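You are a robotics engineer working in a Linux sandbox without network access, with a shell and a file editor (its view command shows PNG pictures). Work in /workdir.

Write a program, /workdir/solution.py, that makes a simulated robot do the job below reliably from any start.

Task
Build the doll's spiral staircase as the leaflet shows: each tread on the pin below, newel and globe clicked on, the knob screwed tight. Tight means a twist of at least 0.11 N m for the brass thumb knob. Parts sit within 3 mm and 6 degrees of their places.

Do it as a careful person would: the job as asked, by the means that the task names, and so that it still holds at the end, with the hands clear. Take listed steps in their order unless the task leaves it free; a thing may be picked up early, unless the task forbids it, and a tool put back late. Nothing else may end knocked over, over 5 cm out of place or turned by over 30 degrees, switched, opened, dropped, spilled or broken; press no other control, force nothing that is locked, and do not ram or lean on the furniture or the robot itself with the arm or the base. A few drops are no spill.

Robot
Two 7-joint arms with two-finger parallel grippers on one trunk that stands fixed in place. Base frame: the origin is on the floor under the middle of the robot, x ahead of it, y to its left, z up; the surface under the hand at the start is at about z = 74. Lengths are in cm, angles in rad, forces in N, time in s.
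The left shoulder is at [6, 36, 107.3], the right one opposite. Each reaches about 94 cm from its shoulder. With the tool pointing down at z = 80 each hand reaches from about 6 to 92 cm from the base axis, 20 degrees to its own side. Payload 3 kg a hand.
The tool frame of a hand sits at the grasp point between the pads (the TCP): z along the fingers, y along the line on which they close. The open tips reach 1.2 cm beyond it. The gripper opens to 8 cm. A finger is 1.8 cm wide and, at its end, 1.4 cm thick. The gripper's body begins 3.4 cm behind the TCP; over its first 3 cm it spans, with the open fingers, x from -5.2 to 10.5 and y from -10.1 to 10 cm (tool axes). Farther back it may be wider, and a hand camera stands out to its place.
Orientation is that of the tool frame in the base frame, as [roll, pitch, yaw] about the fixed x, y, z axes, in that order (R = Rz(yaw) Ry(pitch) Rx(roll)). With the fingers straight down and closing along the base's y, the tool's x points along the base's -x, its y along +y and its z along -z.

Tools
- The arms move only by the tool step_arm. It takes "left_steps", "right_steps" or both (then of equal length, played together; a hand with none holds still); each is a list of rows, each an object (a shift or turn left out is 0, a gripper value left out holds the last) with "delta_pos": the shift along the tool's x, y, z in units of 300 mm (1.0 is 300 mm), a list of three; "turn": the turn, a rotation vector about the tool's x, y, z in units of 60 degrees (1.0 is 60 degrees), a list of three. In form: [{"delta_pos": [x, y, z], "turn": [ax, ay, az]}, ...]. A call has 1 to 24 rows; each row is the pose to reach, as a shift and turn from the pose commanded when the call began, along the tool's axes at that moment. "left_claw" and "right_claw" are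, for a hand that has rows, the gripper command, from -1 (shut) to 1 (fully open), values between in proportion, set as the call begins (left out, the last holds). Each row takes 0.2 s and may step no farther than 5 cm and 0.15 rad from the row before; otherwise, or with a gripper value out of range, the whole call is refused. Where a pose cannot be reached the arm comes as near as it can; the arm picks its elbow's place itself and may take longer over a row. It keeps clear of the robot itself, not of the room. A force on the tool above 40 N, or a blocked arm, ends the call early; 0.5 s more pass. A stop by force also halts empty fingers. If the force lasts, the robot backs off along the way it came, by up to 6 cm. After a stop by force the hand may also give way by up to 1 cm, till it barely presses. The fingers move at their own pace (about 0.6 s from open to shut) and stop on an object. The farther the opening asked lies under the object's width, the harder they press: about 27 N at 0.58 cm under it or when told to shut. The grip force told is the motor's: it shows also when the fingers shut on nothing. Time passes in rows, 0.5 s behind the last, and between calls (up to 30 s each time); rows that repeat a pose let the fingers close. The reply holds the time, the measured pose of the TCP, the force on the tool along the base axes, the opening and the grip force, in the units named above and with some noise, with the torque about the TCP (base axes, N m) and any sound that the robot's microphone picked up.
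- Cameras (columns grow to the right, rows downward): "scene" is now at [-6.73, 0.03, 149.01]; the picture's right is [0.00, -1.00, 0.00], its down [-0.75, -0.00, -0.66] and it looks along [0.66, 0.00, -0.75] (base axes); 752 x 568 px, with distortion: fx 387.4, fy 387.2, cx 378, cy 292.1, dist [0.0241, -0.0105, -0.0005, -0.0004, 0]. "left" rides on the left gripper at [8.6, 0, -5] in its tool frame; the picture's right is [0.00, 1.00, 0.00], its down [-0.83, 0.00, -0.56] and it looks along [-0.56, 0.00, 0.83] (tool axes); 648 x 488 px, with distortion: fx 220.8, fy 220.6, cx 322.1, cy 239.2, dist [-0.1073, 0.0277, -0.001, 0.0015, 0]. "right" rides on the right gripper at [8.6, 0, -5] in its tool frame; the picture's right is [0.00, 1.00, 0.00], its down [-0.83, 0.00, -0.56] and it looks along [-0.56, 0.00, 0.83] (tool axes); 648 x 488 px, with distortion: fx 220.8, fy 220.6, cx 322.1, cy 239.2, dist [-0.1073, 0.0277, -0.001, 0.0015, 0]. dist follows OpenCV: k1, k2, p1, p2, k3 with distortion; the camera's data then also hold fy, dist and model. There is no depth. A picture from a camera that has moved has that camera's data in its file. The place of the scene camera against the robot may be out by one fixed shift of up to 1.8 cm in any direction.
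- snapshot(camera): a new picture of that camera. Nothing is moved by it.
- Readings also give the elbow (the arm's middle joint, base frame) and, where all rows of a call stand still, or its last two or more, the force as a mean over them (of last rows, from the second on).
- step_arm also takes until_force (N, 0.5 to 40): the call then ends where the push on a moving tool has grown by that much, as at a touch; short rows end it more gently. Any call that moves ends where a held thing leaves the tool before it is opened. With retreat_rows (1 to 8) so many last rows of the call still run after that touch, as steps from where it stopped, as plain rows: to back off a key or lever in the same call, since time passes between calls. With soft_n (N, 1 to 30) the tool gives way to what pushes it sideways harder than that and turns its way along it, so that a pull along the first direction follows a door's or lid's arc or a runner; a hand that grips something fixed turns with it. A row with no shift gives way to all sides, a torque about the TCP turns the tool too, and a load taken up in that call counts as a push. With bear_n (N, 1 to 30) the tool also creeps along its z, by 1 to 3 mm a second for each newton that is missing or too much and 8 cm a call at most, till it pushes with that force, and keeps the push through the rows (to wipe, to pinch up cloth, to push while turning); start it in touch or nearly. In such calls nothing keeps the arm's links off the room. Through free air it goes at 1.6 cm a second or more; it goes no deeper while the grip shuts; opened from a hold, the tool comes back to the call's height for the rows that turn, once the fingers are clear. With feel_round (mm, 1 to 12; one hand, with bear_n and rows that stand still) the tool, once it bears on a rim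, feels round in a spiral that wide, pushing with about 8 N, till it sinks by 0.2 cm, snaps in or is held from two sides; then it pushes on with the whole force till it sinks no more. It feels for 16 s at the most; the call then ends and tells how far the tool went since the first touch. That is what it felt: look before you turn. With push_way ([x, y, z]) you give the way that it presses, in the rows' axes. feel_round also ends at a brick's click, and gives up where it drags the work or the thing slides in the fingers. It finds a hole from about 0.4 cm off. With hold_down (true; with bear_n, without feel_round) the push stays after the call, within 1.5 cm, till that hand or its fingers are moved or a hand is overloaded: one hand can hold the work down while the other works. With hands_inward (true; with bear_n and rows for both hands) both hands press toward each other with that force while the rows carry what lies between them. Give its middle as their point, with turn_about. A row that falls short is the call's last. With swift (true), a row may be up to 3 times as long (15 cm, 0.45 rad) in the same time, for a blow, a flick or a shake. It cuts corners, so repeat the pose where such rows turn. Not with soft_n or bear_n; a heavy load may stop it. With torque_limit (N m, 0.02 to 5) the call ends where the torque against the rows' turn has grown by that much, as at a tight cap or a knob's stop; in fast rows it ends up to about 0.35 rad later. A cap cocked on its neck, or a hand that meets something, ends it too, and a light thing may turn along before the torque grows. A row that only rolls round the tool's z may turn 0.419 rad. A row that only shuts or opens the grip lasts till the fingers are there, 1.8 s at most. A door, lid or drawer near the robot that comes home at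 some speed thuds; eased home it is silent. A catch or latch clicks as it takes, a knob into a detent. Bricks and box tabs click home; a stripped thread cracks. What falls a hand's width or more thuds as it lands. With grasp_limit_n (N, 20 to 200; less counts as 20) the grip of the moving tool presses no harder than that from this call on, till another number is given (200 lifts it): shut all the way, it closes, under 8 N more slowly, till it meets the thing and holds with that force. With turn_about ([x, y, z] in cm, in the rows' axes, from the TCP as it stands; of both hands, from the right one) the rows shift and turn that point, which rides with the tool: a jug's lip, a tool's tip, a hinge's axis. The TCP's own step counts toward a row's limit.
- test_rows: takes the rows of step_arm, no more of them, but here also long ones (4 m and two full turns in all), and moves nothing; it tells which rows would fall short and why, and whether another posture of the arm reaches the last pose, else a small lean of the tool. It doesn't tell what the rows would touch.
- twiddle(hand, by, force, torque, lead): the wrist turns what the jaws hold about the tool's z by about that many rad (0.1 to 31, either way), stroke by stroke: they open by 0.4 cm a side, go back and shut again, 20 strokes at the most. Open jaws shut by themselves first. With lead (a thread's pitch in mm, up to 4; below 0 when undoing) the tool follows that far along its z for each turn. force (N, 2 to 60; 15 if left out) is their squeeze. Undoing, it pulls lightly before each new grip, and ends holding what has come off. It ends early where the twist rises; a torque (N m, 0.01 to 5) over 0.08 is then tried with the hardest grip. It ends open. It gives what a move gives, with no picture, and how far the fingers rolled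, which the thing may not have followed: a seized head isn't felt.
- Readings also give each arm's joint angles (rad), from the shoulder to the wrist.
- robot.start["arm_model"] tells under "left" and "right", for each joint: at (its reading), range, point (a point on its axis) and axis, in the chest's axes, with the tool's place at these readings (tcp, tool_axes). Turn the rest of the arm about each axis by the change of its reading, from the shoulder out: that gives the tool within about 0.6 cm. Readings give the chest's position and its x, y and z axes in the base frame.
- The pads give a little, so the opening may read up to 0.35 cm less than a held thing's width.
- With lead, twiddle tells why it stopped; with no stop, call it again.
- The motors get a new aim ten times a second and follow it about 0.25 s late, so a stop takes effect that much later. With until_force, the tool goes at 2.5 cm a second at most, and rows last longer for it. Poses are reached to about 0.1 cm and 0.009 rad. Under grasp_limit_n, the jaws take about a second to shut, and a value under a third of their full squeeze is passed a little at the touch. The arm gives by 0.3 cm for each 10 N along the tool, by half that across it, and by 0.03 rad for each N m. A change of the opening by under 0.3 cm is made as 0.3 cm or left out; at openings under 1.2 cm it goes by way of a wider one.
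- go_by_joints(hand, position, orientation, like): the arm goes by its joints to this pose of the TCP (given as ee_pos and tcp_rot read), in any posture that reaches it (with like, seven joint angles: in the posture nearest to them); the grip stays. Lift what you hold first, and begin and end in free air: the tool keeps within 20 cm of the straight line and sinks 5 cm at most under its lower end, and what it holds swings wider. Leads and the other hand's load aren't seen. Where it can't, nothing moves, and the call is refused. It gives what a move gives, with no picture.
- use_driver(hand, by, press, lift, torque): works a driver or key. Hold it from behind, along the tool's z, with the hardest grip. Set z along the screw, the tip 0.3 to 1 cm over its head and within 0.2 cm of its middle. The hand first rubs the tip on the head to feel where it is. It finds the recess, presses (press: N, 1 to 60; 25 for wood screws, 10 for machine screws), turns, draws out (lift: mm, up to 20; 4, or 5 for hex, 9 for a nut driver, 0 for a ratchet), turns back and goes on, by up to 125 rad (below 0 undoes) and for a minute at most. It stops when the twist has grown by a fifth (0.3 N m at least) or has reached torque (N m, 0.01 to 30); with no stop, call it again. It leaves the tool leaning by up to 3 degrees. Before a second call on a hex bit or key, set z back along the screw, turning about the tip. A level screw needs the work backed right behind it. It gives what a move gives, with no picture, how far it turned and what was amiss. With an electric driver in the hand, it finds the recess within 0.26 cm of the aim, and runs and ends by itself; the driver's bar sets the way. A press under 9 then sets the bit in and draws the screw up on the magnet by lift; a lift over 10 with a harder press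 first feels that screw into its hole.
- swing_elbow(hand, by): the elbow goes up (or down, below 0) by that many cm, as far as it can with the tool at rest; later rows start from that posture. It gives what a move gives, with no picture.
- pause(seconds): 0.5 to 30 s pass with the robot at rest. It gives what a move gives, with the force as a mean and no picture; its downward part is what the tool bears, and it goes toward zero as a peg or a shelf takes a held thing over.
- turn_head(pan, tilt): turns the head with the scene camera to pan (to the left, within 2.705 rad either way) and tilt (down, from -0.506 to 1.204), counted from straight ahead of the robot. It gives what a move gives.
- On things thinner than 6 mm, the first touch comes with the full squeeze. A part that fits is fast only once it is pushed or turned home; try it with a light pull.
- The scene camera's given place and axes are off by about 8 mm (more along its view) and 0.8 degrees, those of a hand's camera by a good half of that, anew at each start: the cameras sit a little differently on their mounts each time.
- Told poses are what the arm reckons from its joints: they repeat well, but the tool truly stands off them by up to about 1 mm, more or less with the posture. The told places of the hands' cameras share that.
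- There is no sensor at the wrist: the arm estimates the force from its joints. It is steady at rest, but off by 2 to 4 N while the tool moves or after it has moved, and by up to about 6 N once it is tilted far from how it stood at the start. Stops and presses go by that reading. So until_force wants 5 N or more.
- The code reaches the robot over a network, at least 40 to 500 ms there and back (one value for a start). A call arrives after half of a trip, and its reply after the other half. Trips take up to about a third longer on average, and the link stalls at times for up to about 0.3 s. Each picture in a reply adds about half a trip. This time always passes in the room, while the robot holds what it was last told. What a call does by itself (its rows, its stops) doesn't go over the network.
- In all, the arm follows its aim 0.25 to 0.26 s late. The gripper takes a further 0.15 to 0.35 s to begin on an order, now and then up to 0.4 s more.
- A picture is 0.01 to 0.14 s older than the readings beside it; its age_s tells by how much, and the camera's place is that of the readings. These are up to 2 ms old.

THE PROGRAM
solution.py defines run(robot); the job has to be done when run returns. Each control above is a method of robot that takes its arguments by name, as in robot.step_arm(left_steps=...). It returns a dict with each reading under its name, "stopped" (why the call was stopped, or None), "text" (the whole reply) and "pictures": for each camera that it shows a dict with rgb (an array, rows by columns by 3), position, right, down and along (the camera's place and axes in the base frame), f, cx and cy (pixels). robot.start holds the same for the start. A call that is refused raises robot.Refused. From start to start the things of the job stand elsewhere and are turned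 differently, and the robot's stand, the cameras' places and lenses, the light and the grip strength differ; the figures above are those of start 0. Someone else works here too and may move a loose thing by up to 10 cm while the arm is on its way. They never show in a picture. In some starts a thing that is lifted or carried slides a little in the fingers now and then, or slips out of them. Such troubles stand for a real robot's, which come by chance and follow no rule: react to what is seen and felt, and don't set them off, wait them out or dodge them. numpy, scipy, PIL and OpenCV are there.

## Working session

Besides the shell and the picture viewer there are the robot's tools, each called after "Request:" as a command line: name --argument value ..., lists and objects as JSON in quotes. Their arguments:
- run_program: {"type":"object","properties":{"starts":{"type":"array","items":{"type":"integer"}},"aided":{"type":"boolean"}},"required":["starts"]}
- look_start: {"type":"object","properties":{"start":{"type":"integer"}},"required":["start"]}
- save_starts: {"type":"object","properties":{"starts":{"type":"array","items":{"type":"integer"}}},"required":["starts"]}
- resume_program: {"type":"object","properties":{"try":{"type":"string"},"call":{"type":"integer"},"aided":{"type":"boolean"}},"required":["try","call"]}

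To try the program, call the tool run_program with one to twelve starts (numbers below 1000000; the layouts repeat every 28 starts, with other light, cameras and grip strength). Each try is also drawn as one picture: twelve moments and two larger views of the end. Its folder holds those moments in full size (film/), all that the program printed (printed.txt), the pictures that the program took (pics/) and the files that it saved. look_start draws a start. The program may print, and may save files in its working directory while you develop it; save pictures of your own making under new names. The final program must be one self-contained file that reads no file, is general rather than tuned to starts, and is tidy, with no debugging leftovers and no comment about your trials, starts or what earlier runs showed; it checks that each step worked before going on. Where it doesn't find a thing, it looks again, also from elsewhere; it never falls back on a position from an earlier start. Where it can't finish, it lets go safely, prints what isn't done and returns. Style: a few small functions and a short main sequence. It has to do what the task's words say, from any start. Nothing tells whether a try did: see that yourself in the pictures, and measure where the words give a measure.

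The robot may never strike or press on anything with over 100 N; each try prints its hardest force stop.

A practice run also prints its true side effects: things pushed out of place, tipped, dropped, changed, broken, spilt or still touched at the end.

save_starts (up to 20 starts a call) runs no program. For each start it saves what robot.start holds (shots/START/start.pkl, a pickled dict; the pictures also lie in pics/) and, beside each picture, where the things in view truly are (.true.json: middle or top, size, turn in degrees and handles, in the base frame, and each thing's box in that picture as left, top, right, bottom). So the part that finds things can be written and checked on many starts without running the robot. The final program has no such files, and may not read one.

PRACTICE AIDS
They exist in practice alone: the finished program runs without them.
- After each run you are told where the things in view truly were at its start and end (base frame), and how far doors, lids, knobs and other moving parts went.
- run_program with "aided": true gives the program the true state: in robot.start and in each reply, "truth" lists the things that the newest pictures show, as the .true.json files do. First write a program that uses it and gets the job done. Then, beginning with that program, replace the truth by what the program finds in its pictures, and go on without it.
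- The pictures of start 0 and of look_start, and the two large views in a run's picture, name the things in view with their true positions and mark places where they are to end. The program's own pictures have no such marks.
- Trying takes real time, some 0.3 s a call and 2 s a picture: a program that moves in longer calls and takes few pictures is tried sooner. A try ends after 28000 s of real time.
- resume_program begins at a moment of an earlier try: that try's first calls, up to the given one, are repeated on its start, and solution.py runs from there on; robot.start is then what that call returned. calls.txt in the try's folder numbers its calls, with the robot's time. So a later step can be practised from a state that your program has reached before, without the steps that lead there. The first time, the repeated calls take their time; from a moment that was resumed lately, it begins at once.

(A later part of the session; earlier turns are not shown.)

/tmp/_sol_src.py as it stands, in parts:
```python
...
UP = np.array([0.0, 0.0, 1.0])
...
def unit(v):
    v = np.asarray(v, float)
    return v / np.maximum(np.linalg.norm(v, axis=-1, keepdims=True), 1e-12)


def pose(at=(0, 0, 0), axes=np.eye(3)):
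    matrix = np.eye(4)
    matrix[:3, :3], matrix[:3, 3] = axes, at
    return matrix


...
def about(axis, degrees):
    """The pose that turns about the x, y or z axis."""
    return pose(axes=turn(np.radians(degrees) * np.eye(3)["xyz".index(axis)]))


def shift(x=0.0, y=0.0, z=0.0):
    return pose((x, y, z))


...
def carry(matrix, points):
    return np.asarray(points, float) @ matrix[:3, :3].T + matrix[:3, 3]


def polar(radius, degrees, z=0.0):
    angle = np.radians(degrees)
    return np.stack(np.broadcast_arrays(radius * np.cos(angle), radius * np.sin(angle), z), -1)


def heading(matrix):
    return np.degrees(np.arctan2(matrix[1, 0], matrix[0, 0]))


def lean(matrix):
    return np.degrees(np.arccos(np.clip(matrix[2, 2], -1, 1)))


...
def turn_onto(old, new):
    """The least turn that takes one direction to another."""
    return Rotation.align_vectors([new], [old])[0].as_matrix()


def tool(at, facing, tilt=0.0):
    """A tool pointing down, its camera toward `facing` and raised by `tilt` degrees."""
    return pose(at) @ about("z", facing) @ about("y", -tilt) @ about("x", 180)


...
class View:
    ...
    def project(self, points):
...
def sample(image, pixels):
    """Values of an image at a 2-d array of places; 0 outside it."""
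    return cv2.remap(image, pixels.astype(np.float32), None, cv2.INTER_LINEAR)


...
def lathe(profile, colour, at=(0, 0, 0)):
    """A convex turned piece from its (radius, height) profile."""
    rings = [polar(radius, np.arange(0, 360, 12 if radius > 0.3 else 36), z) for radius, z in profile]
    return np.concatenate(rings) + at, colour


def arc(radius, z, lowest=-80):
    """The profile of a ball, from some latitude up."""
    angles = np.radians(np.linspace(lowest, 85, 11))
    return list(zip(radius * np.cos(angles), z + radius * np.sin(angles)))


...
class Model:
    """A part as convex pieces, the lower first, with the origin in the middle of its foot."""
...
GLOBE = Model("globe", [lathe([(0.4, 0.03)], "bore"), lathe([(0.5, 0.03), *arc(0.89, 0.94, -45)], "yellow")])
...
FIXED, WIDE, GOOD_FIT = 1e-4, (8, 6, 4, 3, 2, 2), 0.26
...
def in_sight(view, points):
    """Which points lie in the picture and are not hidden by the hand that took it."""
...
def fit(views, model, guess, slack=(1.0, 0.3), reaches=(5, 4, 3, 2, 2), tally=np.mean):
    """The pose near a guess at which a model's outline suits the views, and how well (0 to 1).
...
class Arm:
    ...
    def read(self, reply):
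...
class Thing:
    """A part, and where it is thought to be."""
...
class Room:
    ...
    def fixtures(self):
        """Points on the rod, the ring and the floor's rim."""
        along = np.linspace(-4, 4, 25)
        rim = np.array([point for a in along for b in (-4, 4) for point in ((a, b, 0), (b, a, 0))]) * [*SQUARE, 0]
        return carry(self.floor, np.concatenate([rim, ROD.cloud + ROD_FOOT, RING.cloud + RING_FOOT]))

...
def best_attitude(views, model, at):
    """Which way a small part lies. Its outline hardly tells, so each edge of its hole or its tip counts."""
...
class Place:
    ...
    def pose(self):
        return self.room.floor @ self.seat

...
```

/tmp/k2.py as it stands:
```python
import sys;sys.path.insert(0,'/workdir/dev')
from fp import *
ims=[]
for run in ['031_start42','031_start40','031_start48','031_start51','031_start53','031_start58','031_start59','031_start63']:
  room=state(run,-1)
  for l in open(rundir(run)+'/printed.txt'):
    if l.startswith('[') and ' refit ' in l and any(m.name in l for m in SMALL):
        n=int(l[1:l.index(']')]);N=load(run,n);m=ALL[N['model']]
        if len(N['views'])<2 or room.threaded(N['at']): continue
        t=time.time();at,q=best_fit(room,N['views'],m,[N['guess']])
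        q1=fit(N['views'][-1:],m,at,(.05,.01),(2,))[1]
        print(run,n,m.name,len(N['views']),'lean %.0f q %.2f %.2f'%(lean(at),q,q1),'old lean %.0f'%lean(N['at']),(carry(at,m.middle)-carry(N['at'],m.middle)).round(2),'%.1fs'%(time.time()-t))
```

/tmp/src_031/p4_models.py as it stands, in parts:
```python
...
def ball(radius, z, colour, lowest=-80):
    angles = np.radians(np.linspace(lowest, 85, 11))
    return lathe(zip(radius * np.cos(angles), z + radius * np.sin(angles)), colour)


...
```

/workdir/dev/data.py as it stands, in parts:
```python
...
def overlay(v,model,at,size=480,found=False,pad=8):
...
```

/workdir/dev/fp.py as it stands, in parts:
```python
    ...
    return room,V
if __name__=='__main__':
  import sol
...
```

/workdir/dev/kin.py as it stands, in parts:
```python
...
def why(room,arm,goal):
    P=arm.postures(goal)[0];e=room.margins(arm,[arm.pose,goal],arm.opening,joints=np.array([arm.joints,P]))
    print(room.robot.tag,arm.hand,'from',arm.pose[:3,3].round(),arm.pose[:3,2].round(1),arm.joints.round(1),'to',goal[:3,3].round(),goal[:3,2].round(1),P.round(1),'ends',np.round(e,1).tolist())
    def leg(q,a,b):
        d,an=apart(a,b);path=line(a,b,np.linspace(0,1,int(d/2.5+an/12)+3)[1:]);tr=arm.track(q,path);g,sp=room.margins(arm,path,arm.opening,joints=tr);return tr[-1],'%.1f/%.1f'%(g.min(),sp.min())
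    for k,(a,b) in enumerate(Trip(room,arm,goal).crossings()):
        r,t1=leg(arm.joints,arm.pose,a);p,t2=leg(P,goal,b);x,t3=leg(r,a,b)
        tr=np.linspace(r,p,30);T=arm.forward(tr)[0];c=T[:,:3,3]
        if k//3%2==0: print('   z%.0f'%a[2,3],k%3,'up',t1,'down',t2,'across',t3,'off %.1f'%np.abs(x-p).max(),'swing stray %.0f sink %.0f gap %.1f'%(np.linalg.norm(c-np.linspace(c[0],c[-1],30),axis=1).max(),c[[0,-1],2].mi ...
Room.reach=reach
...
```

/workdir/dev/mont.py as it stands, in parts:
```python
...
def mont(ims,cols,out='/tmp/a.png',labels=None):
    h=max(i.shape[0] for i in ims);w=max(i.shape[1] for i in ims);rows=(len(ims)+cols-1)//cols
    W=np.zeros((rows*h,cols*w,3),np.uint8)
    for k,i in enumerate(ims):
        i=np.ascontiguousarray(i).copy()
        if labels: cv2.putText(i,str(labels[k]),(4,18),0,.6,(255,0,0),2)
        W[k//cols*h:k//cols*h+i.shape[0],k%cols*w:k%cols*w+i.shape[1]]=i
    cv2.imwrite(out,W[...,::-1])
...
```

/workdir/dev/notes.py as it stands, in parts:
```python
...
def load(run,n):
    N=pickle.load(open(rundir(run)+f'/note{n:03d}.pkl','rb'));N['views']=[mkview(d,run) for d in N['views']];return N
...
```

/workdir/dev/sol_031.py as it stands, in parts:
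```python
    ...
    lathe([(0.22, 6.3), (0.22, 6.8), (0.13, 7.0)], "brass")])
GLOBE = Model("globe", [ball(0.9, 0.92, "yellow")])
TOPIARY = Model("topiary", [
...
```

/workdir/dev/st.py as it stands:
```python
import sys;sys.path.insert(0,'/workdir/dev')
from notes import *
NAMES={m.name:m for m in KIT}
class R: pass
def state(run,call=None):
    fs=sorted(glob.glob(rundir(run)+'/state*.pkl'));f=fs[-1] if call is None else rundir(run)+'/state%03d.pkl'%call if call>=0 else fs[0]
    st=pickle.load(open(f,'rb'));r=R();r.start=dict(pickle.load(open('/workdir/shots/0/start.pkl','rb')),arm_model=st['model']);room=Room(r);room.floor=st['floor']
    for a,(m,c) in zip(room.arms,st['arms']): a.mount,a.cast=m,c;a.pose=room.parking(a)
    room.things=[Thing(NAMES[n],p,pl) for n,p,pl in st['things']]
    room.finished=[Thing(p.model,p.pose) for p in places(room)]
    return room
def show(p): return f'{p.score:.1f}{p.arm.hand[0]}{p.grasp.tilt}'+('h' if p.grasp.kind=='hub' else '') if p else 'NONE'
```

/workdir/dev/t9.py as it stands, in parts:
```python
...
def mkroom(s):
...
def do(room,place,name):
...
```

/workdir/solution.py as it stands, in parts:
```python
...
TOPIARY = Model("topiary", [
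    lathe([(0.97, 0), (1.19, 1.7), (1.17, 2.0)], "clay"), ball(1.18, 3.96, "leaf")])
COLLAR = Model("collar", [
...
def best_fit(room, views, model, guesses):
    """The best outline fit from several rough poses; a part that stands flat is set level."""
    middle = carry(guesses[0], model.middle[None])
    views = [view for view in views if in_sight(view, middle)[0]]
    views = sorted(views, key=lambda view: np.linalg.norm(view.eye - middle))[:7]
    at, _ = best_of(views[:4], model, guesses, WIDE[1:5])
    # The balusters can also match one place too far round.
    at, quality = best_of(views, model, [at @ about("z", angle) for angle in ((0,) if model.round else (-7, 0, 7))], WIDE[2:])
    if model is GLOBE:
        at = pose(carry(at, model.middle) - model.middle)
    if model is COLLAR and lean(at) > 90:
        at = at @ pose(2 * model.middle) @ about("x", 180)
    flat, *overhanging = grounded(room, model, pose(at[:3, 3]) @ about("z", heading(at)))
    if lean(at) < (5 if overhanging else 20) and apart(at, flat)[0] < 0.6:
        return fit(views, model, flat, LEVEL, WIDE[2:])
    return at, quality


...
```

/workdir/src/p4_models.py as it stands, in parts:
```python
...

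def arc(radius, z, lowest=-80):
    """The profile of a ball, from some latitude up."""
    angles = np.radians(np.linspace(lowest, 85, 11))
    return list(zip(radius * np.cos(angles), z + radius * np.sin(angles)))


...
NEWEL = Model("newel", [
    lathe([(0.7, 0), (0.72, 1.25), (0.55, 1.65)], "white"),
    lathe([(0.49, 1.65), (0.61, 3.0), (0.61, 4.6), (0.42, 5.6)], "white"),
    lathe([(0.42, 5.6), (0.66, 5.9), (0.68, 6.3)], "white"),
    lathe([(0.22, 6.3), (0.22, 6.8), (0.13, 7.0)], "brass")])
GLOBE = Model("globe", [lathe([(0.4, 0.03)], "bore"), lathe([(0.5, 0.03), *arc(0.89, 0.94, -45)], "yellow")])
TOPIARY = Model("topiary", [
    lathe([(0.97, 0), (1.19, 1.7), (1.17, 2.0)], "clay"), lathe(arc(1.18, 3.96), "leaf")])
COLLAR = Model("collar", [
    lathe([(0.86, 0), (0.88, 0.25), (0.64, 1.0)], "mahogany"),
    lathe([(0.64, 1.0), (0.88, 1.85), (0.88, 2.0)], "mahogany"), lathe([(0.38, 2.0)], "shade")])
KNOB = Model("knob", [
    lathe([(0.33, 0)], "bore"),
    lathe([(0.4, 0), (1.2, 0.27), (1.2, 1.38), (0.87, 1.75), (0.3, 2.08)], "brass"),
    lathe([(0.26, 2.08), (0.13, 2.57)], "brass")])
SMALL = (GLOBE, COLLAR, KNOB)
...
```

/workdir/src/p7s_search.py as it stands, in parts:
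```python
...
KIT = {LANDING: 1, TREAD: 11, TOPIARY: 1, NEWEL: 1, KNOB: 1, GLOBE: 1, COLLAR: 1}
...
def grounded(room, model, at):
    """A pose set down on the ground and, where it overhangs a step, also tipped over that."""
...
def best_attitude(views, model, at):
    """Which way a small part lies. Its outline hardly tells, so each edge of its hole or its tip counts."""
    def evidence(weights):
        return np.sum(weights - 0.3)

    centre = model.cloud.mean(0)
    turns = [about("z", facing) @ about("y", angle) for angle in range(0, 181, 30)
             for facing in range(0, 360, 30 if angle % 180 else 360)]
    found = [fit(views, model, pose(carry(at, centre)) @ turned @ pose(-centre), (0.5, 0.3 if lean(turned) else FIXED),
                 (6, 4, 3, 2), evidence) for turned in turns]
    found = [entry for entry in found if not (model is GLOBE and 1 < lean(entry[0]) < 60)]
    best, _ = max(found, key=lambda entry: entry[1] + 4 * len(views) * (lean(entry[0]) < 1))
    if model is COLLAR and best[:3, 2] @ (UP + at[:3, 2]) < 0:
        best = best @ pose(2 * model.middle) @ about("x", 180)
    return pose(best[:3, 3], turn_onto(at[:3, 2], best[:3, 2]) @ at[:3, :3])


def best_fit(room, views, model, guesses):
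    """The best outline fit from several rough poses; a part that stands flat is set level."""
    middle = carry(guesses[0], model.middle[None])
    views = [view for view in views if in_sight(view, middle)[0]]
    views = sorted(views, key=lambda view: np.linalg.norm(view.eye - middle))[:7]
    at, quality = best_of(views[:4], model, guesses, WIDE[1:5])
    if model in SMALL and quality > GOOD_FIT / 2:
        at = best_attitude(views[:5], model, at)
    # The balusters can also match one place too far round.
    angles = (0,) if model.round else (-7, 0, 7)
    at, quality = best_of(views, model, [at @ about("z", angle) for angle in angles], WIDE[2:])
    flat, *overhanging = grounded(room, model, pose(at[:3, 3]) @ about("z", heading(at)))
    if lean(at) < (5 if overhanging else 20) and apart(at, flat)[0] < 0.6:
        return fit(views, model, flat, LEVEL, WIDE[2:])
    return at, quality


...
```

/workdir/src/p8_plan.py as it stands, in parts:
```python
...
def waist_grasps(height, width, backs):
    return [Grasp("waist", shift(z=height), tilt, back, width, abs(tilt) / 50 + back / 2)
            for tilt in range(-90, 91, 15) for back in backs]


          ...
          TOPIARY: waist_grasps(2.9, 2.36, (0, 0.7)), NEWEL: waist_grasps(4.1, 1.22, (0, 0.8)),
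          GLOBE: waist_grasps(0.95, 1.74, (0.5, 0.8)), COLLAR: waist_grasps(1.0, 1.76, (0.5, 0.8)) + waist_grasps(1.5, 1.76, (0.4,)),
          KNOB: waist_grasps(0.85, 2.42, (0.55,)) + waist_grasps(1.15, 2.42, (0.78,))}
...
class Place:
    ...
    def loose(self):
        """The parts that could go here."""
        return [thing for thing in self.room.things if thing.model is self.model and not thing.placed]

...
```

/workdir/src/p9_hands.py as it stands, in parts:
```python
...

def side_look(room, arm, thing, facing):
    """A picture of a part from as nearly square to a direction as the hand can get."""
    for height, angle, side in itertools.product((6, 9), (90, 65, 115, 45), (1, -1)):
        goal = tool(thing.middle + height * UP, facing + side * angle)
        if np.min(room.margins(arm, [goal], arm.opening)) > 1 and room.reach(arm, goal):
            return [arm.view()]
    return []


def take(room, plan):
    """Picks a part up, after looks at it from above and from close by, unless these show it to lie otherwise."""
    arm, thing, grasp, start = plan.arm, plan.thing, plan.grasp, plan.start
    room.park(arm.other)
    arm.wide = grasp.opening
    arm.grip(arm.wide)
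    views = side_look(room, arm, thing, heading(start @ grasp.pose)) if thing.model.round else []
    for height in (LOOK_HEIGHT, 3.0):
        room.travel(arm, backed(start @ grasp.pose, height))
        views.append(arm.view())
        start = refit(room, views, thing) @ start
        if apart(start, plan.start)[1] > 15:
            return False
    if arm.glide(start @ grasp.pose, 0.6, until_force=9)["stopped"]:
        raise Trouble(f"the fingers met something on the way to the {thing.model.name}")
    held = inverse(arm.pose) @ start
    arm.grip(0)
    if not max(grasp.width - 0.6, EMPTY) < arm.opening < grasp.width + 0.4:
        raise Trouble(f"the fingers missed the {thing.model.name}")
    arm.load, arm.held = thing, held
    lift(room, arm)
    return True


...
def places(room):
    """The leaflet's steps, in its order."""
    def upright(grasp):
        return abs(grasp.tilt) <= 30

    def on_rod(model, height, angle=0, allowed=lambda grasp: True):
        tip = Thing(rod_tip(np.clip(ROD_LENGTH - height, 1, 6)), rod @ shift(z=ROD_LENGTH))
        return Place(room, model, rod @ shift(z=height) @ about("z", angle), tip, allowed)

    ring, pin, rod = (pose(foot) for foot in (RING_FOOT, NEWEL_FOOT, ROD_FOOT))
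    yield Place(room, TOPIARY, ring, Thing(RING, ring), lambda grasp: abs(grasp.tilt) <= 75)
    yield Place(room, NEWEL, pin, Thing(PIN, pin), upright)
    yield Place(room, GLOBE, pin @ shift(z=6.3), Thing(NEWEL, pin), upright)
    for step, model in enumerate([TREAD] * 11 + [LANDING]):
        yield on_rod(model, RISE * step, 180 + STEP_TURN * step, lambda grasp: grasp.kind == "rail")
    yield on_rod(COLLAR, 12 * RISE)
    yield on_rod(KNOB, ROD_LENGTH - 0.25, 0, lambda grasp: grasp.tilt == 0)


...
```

View /tmp/a.png

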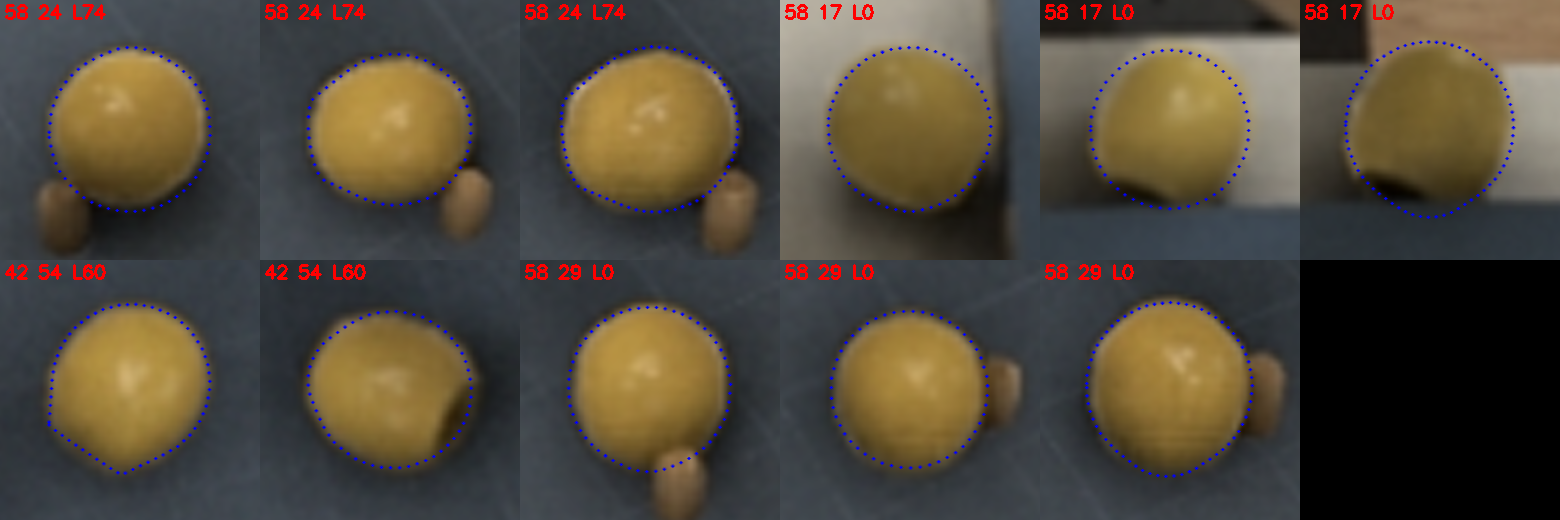

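```bash
cd /workdir && cat > /tmp/k5.py <<'E'
import sys;sys.path.insert(0,'/workdir/dev')
from fp import *
from scipy.optimize import minimize
ROL=[('031_start42',53),('031_start42',55),('031_start42',57),('031_start59',60),('031_start59',62),('031_start59',67),('031_start59',54),('031_start59',47),('031_start59',40),('031_start59',33),('031_start58',24)]
D=[]
for r,n in ROL:
    N=load(r,n);D.append((N['views'],best_attitude(N['views'],GLOBE,N['at'])))
def mk(p):
    R,c,fr,br,nh=p
    m=Model.__new__(Model);m.name='globe';m.pieces=[lathe([(br,0)],'bore'),lathe([(fr,0),*arc(R,c,-45)],'yellow')];m.points=np.concatenate([c for c,_ in m.pieces]);m.middle=np.array([0,0,c]);return m
def sc(p):
    m=mk(p);return sum(fit(v,m,at@shift(z=.94-p[1]),(.3,.2),(3,2,2),lambda w:np.sum(w-.3))[1]/len(v) for v,at in D)/len(D)
p=np.array([.89,.91,.5,.4,0]);b=sc(p)
for it in range(3):
  for i,st in ((0,.015),(1,.03),(2,.04),(3,.04)):
    for sg in (1,-1):
        while True:
            q=p.copy();q[i]+=sg*st;s=sc(q)
            if s>b: p,b=q,s
            else: break
  print(p,b,flush=True)
m=mk(p);ims=[]
for v,at in D[:8]:
    at=fit(v,m,at@shift(z=.94-p[1]),(.3,.2),(3,2,2))[0]
    ims+=[overlay(x,m,at,260) for x in v]
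mont(ims[:21],7)
E
python /tmp/k5.py
```

```text
[0.89 0.91 0.54 0.32 0.  ] 25.0867356884886
[0.875 0.91  0.54  0.36  0.   ] 25.269419595880063
[0.875 0.91  0.58  0.36  0.   ] 25.324802096803214
```

View /tmp/a.png

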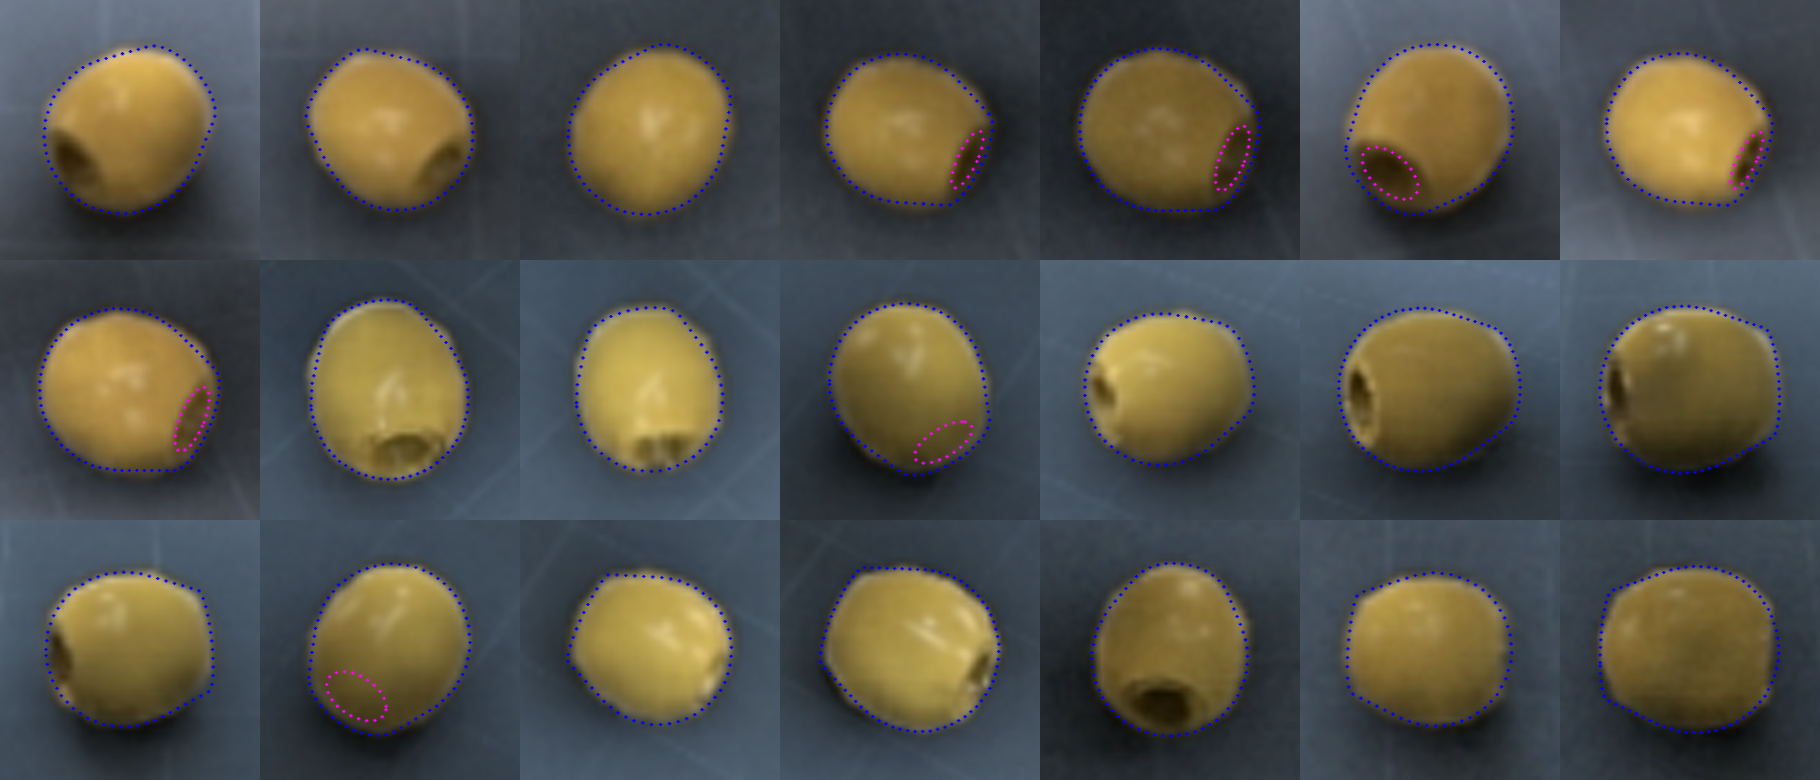

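```bash
cd /workdir && cat > /tmp/k6.py <<'E'
import sys;sys.path.insert(0,'/workdir/dev')
from fp import *
UPR=[('031_start42',36),('031_start42',35),('031_start40',17),('031_start40',16),('031_start51',13),('031_start51',12),('031_start59',13),('031_start59',12),('031_start59',26),('031_start63',14),('031_start63',13)]
ROL=[('031_start42',53),('031_start42',54),('031_start42',55),('031_start42',56),('031_start42',57),('031_start59',60),('031_start59',61),('031_start59',62),('031_start59',67),('031_start59',54),('031_start59',47),('031_start59',40),('031_start59',33),('031_start58',16),('031_start58',17),('031_start58',24),('031_start58',29),('031_start58',33),('031_start58',44),('031_start58',48),('031_start58',52)]
BALL=Model('b',[lathe(arc(.9,0),'yellow')])
def centre(views,at): return fit(views,BALL,pose(carry(at,(0,0,.92))),(.5,FIXED),(4,3,2,2))[0][:3,3]
def hole(views,c,R=.86):
    az,el=np.meshgrid(np.arange(0,360,6),np.arange(-30,91,6));D=polar(np.cos(np.radians(el)),az,np.sin(np.radians(el)))
    tot=0;W=0;maps=[]
    for v in views:
        P=c+R*D;face=np.sum(D*unit(v.eye-P),-1);L=sample(v.smooth[...,:2].sum(2),v.project(P))+10
        w=np.clip(face/.4,0,1)*(face>.02)
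        rel=L/np.median(L[face>.3]);maps.append(np.where(face>0,rel,1.5))
        tot=tot+w*(.6-np.minimum(rel,.9));W=W+w
    k=np.unravel_index(np.argmax(tot-9*(el<-10)),tot.shape)
    return tot[k],az[k],el[k],maps
if __name__=='__main__':
  rows=[]
  for S in (UPR,ROL):
    for r,n in S:
        N=load(r,n);c=centre(N['views'],N['at']);e,a,l,maps=hole(N['views'],c);print(r[-2:],n,'%.2f az %d el %d'%(e,a,l),end=' | ')
        if len(maps)==3:
            im=np.uint8(np.clip(np.concatenate(maps,1)[::-1]*150,0,255));im=cv2.resize(im,None,fx=4,fy=4);cv2.putText(im,f'{r[-2:]} {n}',(2,14),0,.5,0);rows.append(im)
    print()
  rows+=[0*rows[0]]*(len(rows)%2);h=len(rows)//2
  cv2.imwrite('/tmp/a.png',np.concatenate([np.concatenate(rows[:h]),np.concatenate(rows[h:])],1))
E
python /tmp/k6.py
```

```text
42 36 0.17 az 210 el -6 | 42 35 0.17 az 210 el -6 | 40 17 0.11 az 288 el -6 | 40 16 0.11 az 282 el -6 | 51 13 0.25 az 312 el -6 | 51 12 0.17 az 324 el -6 | 59 13 0.26 az 234 el 0 | 59 12 0.23 az 288 el -6 | 59 26 0.29 az 300 el -6 | 63 14 0.12 az 234 el -6 | 63 13 0.06 az 66 el -6 | 
42 53 0.41 az 228 el 18 | 42 54 0.16 az 222 el 6 | 42 55 0.24 az 222 el 12 | 42 56 0.48 az 216 el 6 | 42 57 0.60 az 228 el 18 | 59 60 0.16 az 156 el 12 | 59 61 0.36 az 252 el -6 | 59 62 0.62 az 252 el -6 | 59 67 0.41 az 204 el 12 | 59 54 0.19 az 0 el -6 | 59 47 0.32 az 0 el 6 | 59 40 0.62 az 246 el 12 | 59 33 0.14 az 294 el 6 | 58 16 0.34 az 342 el -6 | 58 17 0.75 az 342 el -6 | 58 24 0.23 az 174 el -6 | 58 29 0.17 az 24 el -6 | 58 33 0.42 az 210 el -6 | 58 44 0.15 az 330 el 0 | 58 48 0.30 az 228 el 6 | 58 52 0.22 az 234 el -6 | 
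```

View /tmp/a.png

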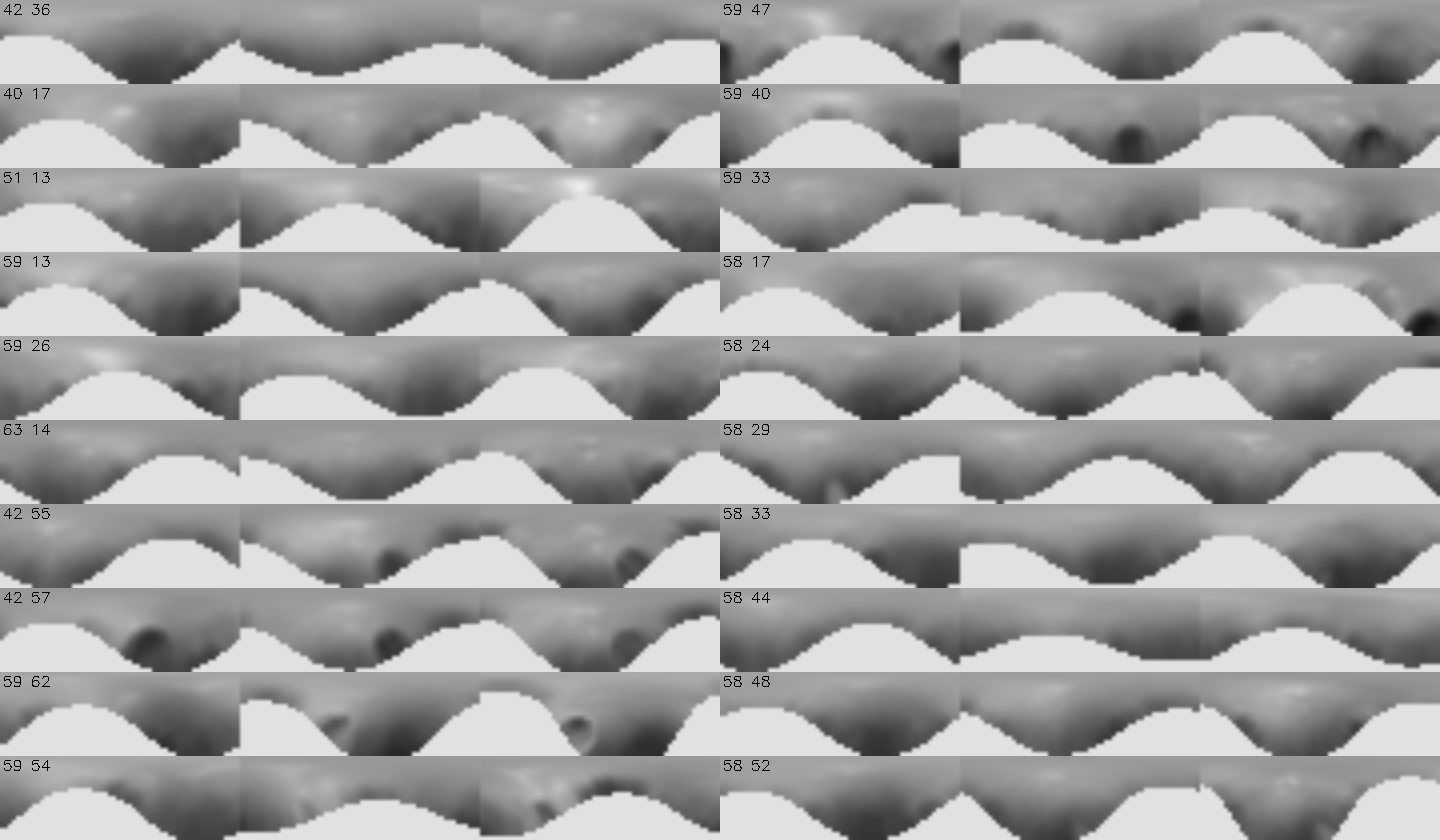

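```bash
cd /workdir && cat > /tmp/k7.py <<'E'
import sys;sys.path.insert(0,'/workdir/dev');sys.path.insert(0,'/tmp')
from k6 import *
TURNS=np.array([(about('z',f)@about('y',a))[:3,:3] for a in range(50,181,10) for f in range(0,360,10)])
def spot(views,c,R=.86,ro=42,ri=10,fmin=.15,mode=0,cap=.4):
    ang=np.arange(0,360,30)
    ring=lambda deg:polar(np.sin(np.radians(deg)),ang,-np.cos(np.radians(deg)))
    D=np.r_[ring(ri),ring(ro)]@TURNS.transpose(0,2,1);tot=0;W=0
    for v in views:
        P=c+R*D;face=np.sum(D*unit(v.eye-P),-1);L=np.log(sample(v.smooth[...,:2].sum(2),v.project(P))+20)
        inner=L[:,:12].mean(1);fi=face[:,:12].mean(1);seen=face[:,12:]>fmin
        if mode==0:
            pair=seen&np.roll(seen,6,1);con=((L[:,12:]-inner[:,None])*pair).sum(1)/np.maximum(pair.sum(1),1);w=np.clip(fi/cap,0,1)*pair.any(1)
        elif mode==1:
            con=np.where(seen,L[:,12:],9).min(1)-inner;w=np.clip(fi/cap,0,1)*seen.any(1)
        else:
            # linear shading fitted to the visible ring
            A=np.c_[np.ones(12),np.cos(np.radians(ang)),np.sin(np.radians(ang))];AW=seen[:,:,None]*A
            co=np.linalg.solve(AW.transpose(0,2,1)@A+np.diag([1e-6,.3,.3]),(AW.transpose(0,2,1)@L[:,12:,None]))[:,0,0]
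            con=co-inner;w=np.clip((fi-.05)/cap,0,1)*(seen.sum(1)>3)
        tot=tot+w*con;W=W+w
    s=tot/np.sqrt(np.maximum(W,1));k=s.argmax();d=-TURNS[k][:,2]
    return s[k],np.degrees(np.arctan2(d[1],d[0]))%360,np.degrees(np.arcsin(d[2]))
if __name__=='__main__':
  DD=[[(r,n,load(r,n)['views'],centre(load(r,n)['views'],load(r,n)['at'])) for r,n in S] for S in (UPR,ROL)]
  for kw in [dict(mode=0),dict(mode=1),dict(mode=2),dict(mode=2,ro=36),dict(mode=2,ro=36,R=.9),dict(mode=2,ro=32,R=.88,ri=12)]:
    print(kw)
    for S in DD: print('  ',' '.join('%s/%d:%.2f(%d,%d)'%(r[-2:],n,*spot(v,c,**kw)) for r,n,v,c in S))
E
python /tmp/k7.py
```

```text
{'mode': 0}
   42/36:0.18(210,-10) 42/35:0.18(210,-10) 40/17:0.17(310,0) 40/16:0.18(310,0) 51/13:0.22(360,-10) 51/12:0.19(340,0) 59/13:0.31(300,0) 59/12:0.32(300,0) 59/26:0.31(270,-10) 63/14:0.13(80,-10) 63/13:0.13(80,-10)
   42/53:0.66(220,9) 42/54:0.42(220,9) 42/55:0.51(220,9) 42/56:0.90(220,9) 42/57:0.86(220,9) 59/60:0.42(149,9) 59/61:0.29(240,-10) 59/62:0.40(240,-10) 59/67:0.49(199,19) 59/54:0.17(89,9) 59/47:0.86(350,10) 59/40:0.96(250,9) 59/33:0.24(260,9) 58/16:0.57(330,0) 58/17:1.03(340,-10) 58/24:0.30(160,-10) 58/29:0.28(200,9) 58/33:0.26(220,-10) 58/44:0.13(10,0) 58/48:0.30(240,-10) 58/52:0.37(140,-30)
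{'mode': 1}
   42/36:0.14(49,9) 42/35:0.10(210,-10) 40/17:0.15(290,-10) 40/16:0.14(290,-10) 51/13:0.16(340,-19) 51/12:0.19(340,0) 59/13:0.23(290,-10) 59/12:0.23(290,-10) 59/26:0.28(280,-10) 63/14:0.15(180,-20) 63/13:0.12(80,-10)
   42/53:0.31(220,9) 42/54:0.33(230,9) 42/55:0.42(230,9) 42/56:0.56(220,9) 42/57:0.54(220,9) 59/60:0.33(149,9) 59/61:0.33(230,-20) 59/62:0.43(240,-20) 59/67:0.43(270,-30) 59/54:0.26(10,-10) 59/47:0.61(360,0) 59/40:0.60(250,0) 59/33:0.23(260,0) 58/16:0.40(340,-10) 58/17:0.84(340,-10) 58/24:0.35(160,-20) 58/29:0.17(30,-20) 58/33:0.16(330,-10) 58/44:0.14(320,-10) 58/48:0.28(240,-10) 58/52:0.30(140,-30)
{'mode': 2}
   42/36:0.20(199,-10) 42/35:0.20(199,-10) 40/17:0.18(300,0) 40/16:0.18(300,9) 51/13:0.24(360,-10) 51/12:0.22(340,0) 59/13:0.33(300,0) 59/12:0.33(300,0) 59/26:0.34(270,-10) 63/14:0.30(250,9) 63/13:0.17(70,-10)
   42/53:0.72(220,9) 42/54:0.40(220,9) 42/55:0.54(220,9) 42/56:0.91(220,9) 42/57:0.91(220,9) 59/60:0.46(149,9) 59/61:0.36(240,-10) 59/62:0.49(240,-20) 59/67:0.54(200,9) 59/54:0.28(360,0) 59/47:0.82(360,9) 59/40:0.96(250,9) 59/33:0.30(260,0) 58/16:0.57(340,0) 58/17:1.22(340,-10) 58/24:0.34(160,-10) 58/29:0.26(200,9) 58/33:0.35(210,-10) 58/44:0.15(340,0) 58/48:0.28(220,9) 58/52:0.37(140,-30)
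{'mode': 2, 'ro': 36}
   42/36:0.17(199,0) 42/35:0.16(210,-10) 40/17:0.15(300,9) 40/16:0.15(300,9) 51/13:0.19(360,-10) 51/12:0.18(330,0) 59/13:0.25(300,0) 59/12:0.25(300,0) 59/26:0.27(270,-10) 63/14:0.30(250,9) 63/13:0.13(70,-10)
   42/53:0.68(220,9) 42/54:0.42(220,9) 42/55:0.55(220,9) 42/56:0.88(220,9) 42/57:0.89(220,9) 59/60:0.47(149,9) 59/61:0.32(240,-10) 59/62:0.46(140,9) 59/67:0.60(200,9) 59/54:0.27(180,39) 59/47:0.77(360,9) 59/40:0.92(250,9) 59/33:0.22(290,9) 58/16:0.52(340,0) 58/17:1.18(340,-10) 58/24:0.27(160,-20) 58/29:0.25(200,9) 58/33:0.27(210,-10) 58/44:0.15(240,9) 58/48:0.23(240,-10) 58/52:0.33(140,-30)
{'mode': 2, 'ro': 36, 'R': 0.9}
   42/36:0.18(210,9) 42/35:0.16(210,-10) 40/17:0.23(260,9) 40/16:0.17(310,0) 51/13:0.19(360,-20) 51/12:0.16(320,-10) 59/13:0.25(99,19) 59/12:0.21(300,0) 59/26:0.28(270,-10) 63/14:0.39(250,9) 63/13:0.17(250,19)
   42/53:0.59(220,9) 42/54:0.47(220,9) 42/55:0.59(220,9) 42/56:0.87(220,9) 42/57:0.79(220,9) 59/60:0.37(149,9) 59/61:0.35(240,-10) 59/62:0.43(240,-10) 59/67:0.54(199,19) 59/54:0.34(190,39) 59/47:0.73(360,9) 59/40:0.89(250,9) 59/33:0.35(290,9) 58/16:0.62(340,0) 58/17:1.18(340,-10) 58/24:0.34(170,-10) 58/29:0.27(200,9) 58/33:0.29(220,-10) 58/44:0.24(250,9) 58/48:0.31(220,9) 58/52:0.42(140,-30)
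{'mode': 2, 'ro': 32, 'R': 0.88, 'ri': 12}
   42/36:0.14(199,0) 42/35:0.13(210,-10) 40/17:0.18(250,9) 40/16:0.14(310,0) 51/13:0.15(10,-10) 51/12:0.17(330,0) 59/13:0.20(99,9) 59/12:0.19(300,0) 59/26:0.21(260,-10) 63/14:0.31(250,9) 63/13:0.14(250,19)
   42/53:0.57(220,9) 42/54:0.41(220,9) 42/55:0.53(220,9) 42/56:0.77(220,9) 42/57:0.77(220,9) 59/60:0.40(149,9) 59/61:0.29(240,-10) 59/62:0.44(140,9) 59/67:0.62(200,9) 59/54:0.27(190,39) 59/47:0.64(360,9) 59/40:0.78(250,9) 59/33:0.24(290,9) 58/16:0.49(340,0) 58/17:1.02(340,-10) 58/24:0.24(170,-10) 58/29:0.26(200,9) 58/33:0.23(210,0) 58/44:0.15(240,9) 58/48:0.24(220,9) 58/52:0.32(149,-20)
```

```bash
cd /workdir && python - <<'E'
s=open('src/p4_models.py').read()
s=s.replace('''def arc(radius, z, lowest=-80):
    """The profile of a ball, from some latitude up."""
    angles = np.radians(np.linspace(lowest, 85, 11))
    return list(zip(radius * np.cos(angles), z + radius * np.sin(angles)))
''','''def ball(radius, z, colour):
    angles = np.radians(np.linspace(-85, 85, 11))
    return lathe(zip(radius * np.cos(angles), z + radius * np.sin(angles)), colour)
''')
s=s.replace('''[lathe([(0.4, 0.03)], "bore"), lathe([(0.5, 0.03), *arc(0.89, 0.94, -45)], "yellow")]''','''[ball(0.9, 0.92, "yellow")]''')
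s=s.replace('''lathe(arc(1.18, 3.96), "leaf")''','''ball(1.18, 3.96, "leaf")''')
open('src/p4_models.py','w').write(s)
s=open('src/p7s_search.py').read()
s=s.replace('''    found = [entry for entry in found if not (model is GLOBE and 1 < lean(entry[0]) < 60)]
''','')
s=s.replace('''def best_fit(room''','''def globe_attitude(views, at):
    """Which way the globe lies. If it has rolled, its hole shows as a spot that is darker than a ring round it."""
    centre, spokes = carry(at, GLOBE.middle), np.arange(0, 360, 30)
    turns = Rotation.from_euler("yz", list(itertools.product(range(54, 181, 6), range(0, 360, 6))), True).as_matrix()
    outward = np.r_[polar(0.17, spokes, -0.98), polar(0.63, spokes, -0.78)] @ turns.transpose(0, 2, 1)
    points, darkness, total = centre + 0.86 * outward, 0.0, 0.0
    for view in views:
        facing = np.sum(outward * unit(view.eye - points), -1) * in_sight(view, points)
        spot, ring = np.split(np.log(sample(view.smooth, view.project(points))[..., :2].sum(-1) + 20), 2, 1)
        # Only opposite points of the ring count, so that smooth shading cancels out.
        pairs = np.minimum(facing, np.roll(facing, 6, 1)[:, np.r_[:12, :12] + 0])[:, 12:] > 0.15
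        weight = np.clip(facing[:, :12].mean(1) / 0.4, 0, 1) * pairs.any(1)
        darkness += weight * ((ring * pairs).sum(1) / np.maximum(pairs.sum(1), 1) - spot.mean(1))
        total += weight
    darkness /= np.sqrt(np.maximum(total, 1))
    axis = turns[darkness.argmax(), :, 2] if darkness.max() > 0.42 else UP
    return pose(centre, turn_onto(at[:3, 2], axis) @ at[:3, :3]) @ pose(-GLOBE.middle)


def best_fit(room''')
s=s.replace('''        pairs = np.minimum(facing, np.roll(facing, 6, 1)[:, np.r_[:12, :12] + 0])[:, 12:] > 0.15
''','''        pairs = np.minimum(facing[:, 12:], np.roll(facing[:, 12:], 6, 1)) > 0.15
''')
s=s.replace('''    if model in SMALL and quality > GOOD_FIT / 2:
        at = best_attitude(views[:5], model, at)
''','''    if model in (COLLAR, KNOB) and quality > GOOD_FIT / 2:
        at = best_attitude(views[:5], model, at)
''')
s=s.replace('''    flat, *overhanging = grounded(''','''    if model is GLOBE:
        at = globe_attitude(views, at)
    flat, *overhanging = grounded(''')
s=s.replace("points, darkness, total = centre + 0.86 * outward, 0.0, 0.0","points, (darkness, total) = centre + 0.86 * outward, np.zeros((2, len(turns)))")
s=s.replace('''"""Which way a small part lies. Its outline hardly tells, so each edge of its hole or its tip counts."""''','''"""Which way the collar or the knob lies. Its outline hardly tells, so each edge of a hole or a tip counts."""''')
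open('src/p7s_search.py','w').write(s)
s=open('src/p8_plan.py').read()
s=s.replace('''          GLOBE: waist_grasps(0.95, 1.74, (0.5, 0.8)), COLLAR:''','''          GLOBE: waist_grasps(0.95, 1.74, (0.5, 0.8)) + waist_grasps(0.45, 1.74, (0.95,)),
          COLLAR:''')
open('src/p8_plan.py','w').write(s)
s=open('src/p9_hands.py').read()
s=s.replace('''def side_look(room, arm, thing, facing):
    """A picture of a part from as nearly square to a direction as the hand can get."""
    for height, angle, side in itertools.product((6, 9), (90, 65, 115, 45), (1, -1)):
        goal = tool(thing.middle + height * UP, facing + side * angle)
''','''def side_look(room, arm, thing, facings):
    """A picture of a part from as near to one of some directions as the hand can get."""
    for height, angle, facing in itertools.product((6, 9), (0, -25, 25, -45, 45), facings):
        goal = tool(thing.middle + height * UP, facing + angle)
''')
s=s.replace('''    views = side_look(room, arm, thing, heading(start @ grasp.pose)) if thing.model.round else []
''','''    sides = [[90], [180], [270]] if thing.model is GLOBE else [[90, 270]] if thing.model.round else []
    views = [view for side in sides for view in side_look(room, arm, thing, heading(start @ grasp.pose) + np.array(side))]
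''')
s=s.replace('''Thing(NEWEL, pin), upright)''','''Thing(NEWEL, pin), lambda grasp: abs(grasp.tilt) <= 60)''')
open('src/p9_hands.py','w').write(s)
E
python /tmp/k2.py 2>&1 | grep globe | awk '{printf "%s/%s:L%s,%s ", substr($1,10),$2,$6,$9} END{print ""}'
cat > dev/fallen.py <<'E'
"""plans for fallen parts: python fallen.py LAYOUT MODEL LEAN"""
import sys;sys.path.insert(0,'/workdir/dev')
from t9 import *
L,name,ln=int(sys.argv[1]),sys.argv[2],float(sys.argv[3]);model={m.name:m for m in KIT}[name]
room=mkroom(L);steps=list(places(room));room.finished=[Thing(p.model,p.pose) for p in steps]
k=[p.model for p in steps].index(model);place=steps[k];rng=np.random.default_rng(L)
for p in steps[:k]:
    if p.loose(): t=p.loose()[0];t.pose,t.placed=p.pose,True
    else: room.things.append(Thing(p.model,p.pose,True))
base=[t for t in room.things if t.model is not model or t.placed]
spots=[carry(room.floor,(x,y,0)) for x,y in ((-15,-4),(-14,14),(-24,8),(-3,-20),(-4,4),(-12,-30))]
for spot in spots:
  out=[]
  for h in range(0,360,60):
    at=pose(spot)@about('z',h)@about('y',ln)@pose(-model.middle);at=next(grounded(room,model,at));th=Thing(model,at);room.things=base+[th]
    gap=cKDTree(np.concatenate([t.cloud for t in base]+[room.fixtures()])).query(th.cloud)[0].min()
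    if gap<.3: out.append('-');continue
    out.append(do(room,place,''))
    for t in base: pass
  print(name,ln,spot[:2].round(),'gap %.1f'%gap,' '.join(out),flush=True)
E
(export OMP_NUM_THREADS=1; timeout 400 python dev/fallen.py 2 globe 95 > /tmp/ka.txt 2>&1 & timeout 400 python dev/fallen.py 14 globe 95 > /tmp/kb.txt 2>&1; wait); cat /tmp/ka.txt /tmp/kb.txt
```

```text
42/34:L0,0.53 42/35:L0,0.69 42/36:L0,0.64 42/44:L126,0.03 42/53:L102,0.56 42/54:L0,0.58 42/55:L96,0.44 42/56:L96,0.58 42/57:L102,0.43 40/16:L0,0.75 40/17:L0,0.61 51/12:L0,0.73 51/13:L0,0.58 58/16:L90,0.55 58/17:L78,0.39 58/22:L0,0.66 58/23:L0,0.60 58/24:L0,0.46 58/27:L0,0.82 58/28:L0,0.80 58/29:L0,0.72 58/31:L0,0.80 58/32:L0,0.75 58/33:L0,0.65 58/42:L0,0.74 58/43:L0,0.77 58/44:L0,0.69 58/46:L0,0.78 58/47:L0,0.81 58/48:L0,0.71 58/50:L0,0.80 58/51:L0,0.75 58/52:L0,0.53 59/12:L0,0.77 59/13:L0,0.65 59/24:L0,0.80 59/25:L0,0.78 59/26:L0,0.56 59/31:L108,0.04 59/32:L0,0.62 59/33:L0,0.54 59/38:L0,0.68 59/39:L96,0.65 59/40:L102,0.65 59/45:L114,0.05 59/46:L102,0.71 59/47:L102,0.59 59/52:L0,0.66 59/53:L0,0.70 59/54:L0,0.56 59/60:L102,0.67 59/61:L0,0.59 59/62:L102,0.50 59/67:L102,0.70 63/12:L0,0.01 63/13:L0,0.78 63/14:L0,0.64 
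globe 95.0 [50. -2.] gap 5.0 :(tre2.1r30)NONE :NONE :NONE :NONE :NONE :NONE
globe 95.0 [51. 16.] gap 3.8 :(col1.6l0)NONE :(tre2.1l30)NONE :(tre2.1l30)NONE :(tre2.1l30)NONE :NONE :(tre2.1l30)NONE
globe 95.0 [41. 10.] gap 4.6 :NONE :NONE :NONE :NONE :NONE :NONE
globe 95.0 [ 62. -18.] gap 0.2 - - - - - -
globe 95.0 [61.  6.] gap 2.5 :NONE :NONE :NONE :NONE :NONE :NONE
globe 95.0 [ 53. -28.] gap 0.1 - - - - - -
globe 95.0 [60. -7.] gap 5.0 :NONE :NONE :NONE :NONE :(tre2.1l30)NONE :NONE
globe 95.0 [61. 11.] gap 5.4 :(tre2.1r30)NONE :NONE :NONE :NONE :NONE :NONE
globe 95.0 [51.  5.] gap 2.3 :NONE :NONE :NONE :NONE :NONE :NONE
globe 95.0 [ 72. -23.] gap 6.7 :(tre2.1r30)(tre2.1r30)NONE :(tre2.1r30)NONE :NONE :NONE :NONE :NONE
globe 95.0 [71.  1.] gap 2.5 :NONE :NONE :NONE :NONE :NONE :NONE
globe 95.0 [ 63. -33.] gap 3.2 :(tre2.1r15)NONE :NONE :NONE :NONE :NONE :NONE
```

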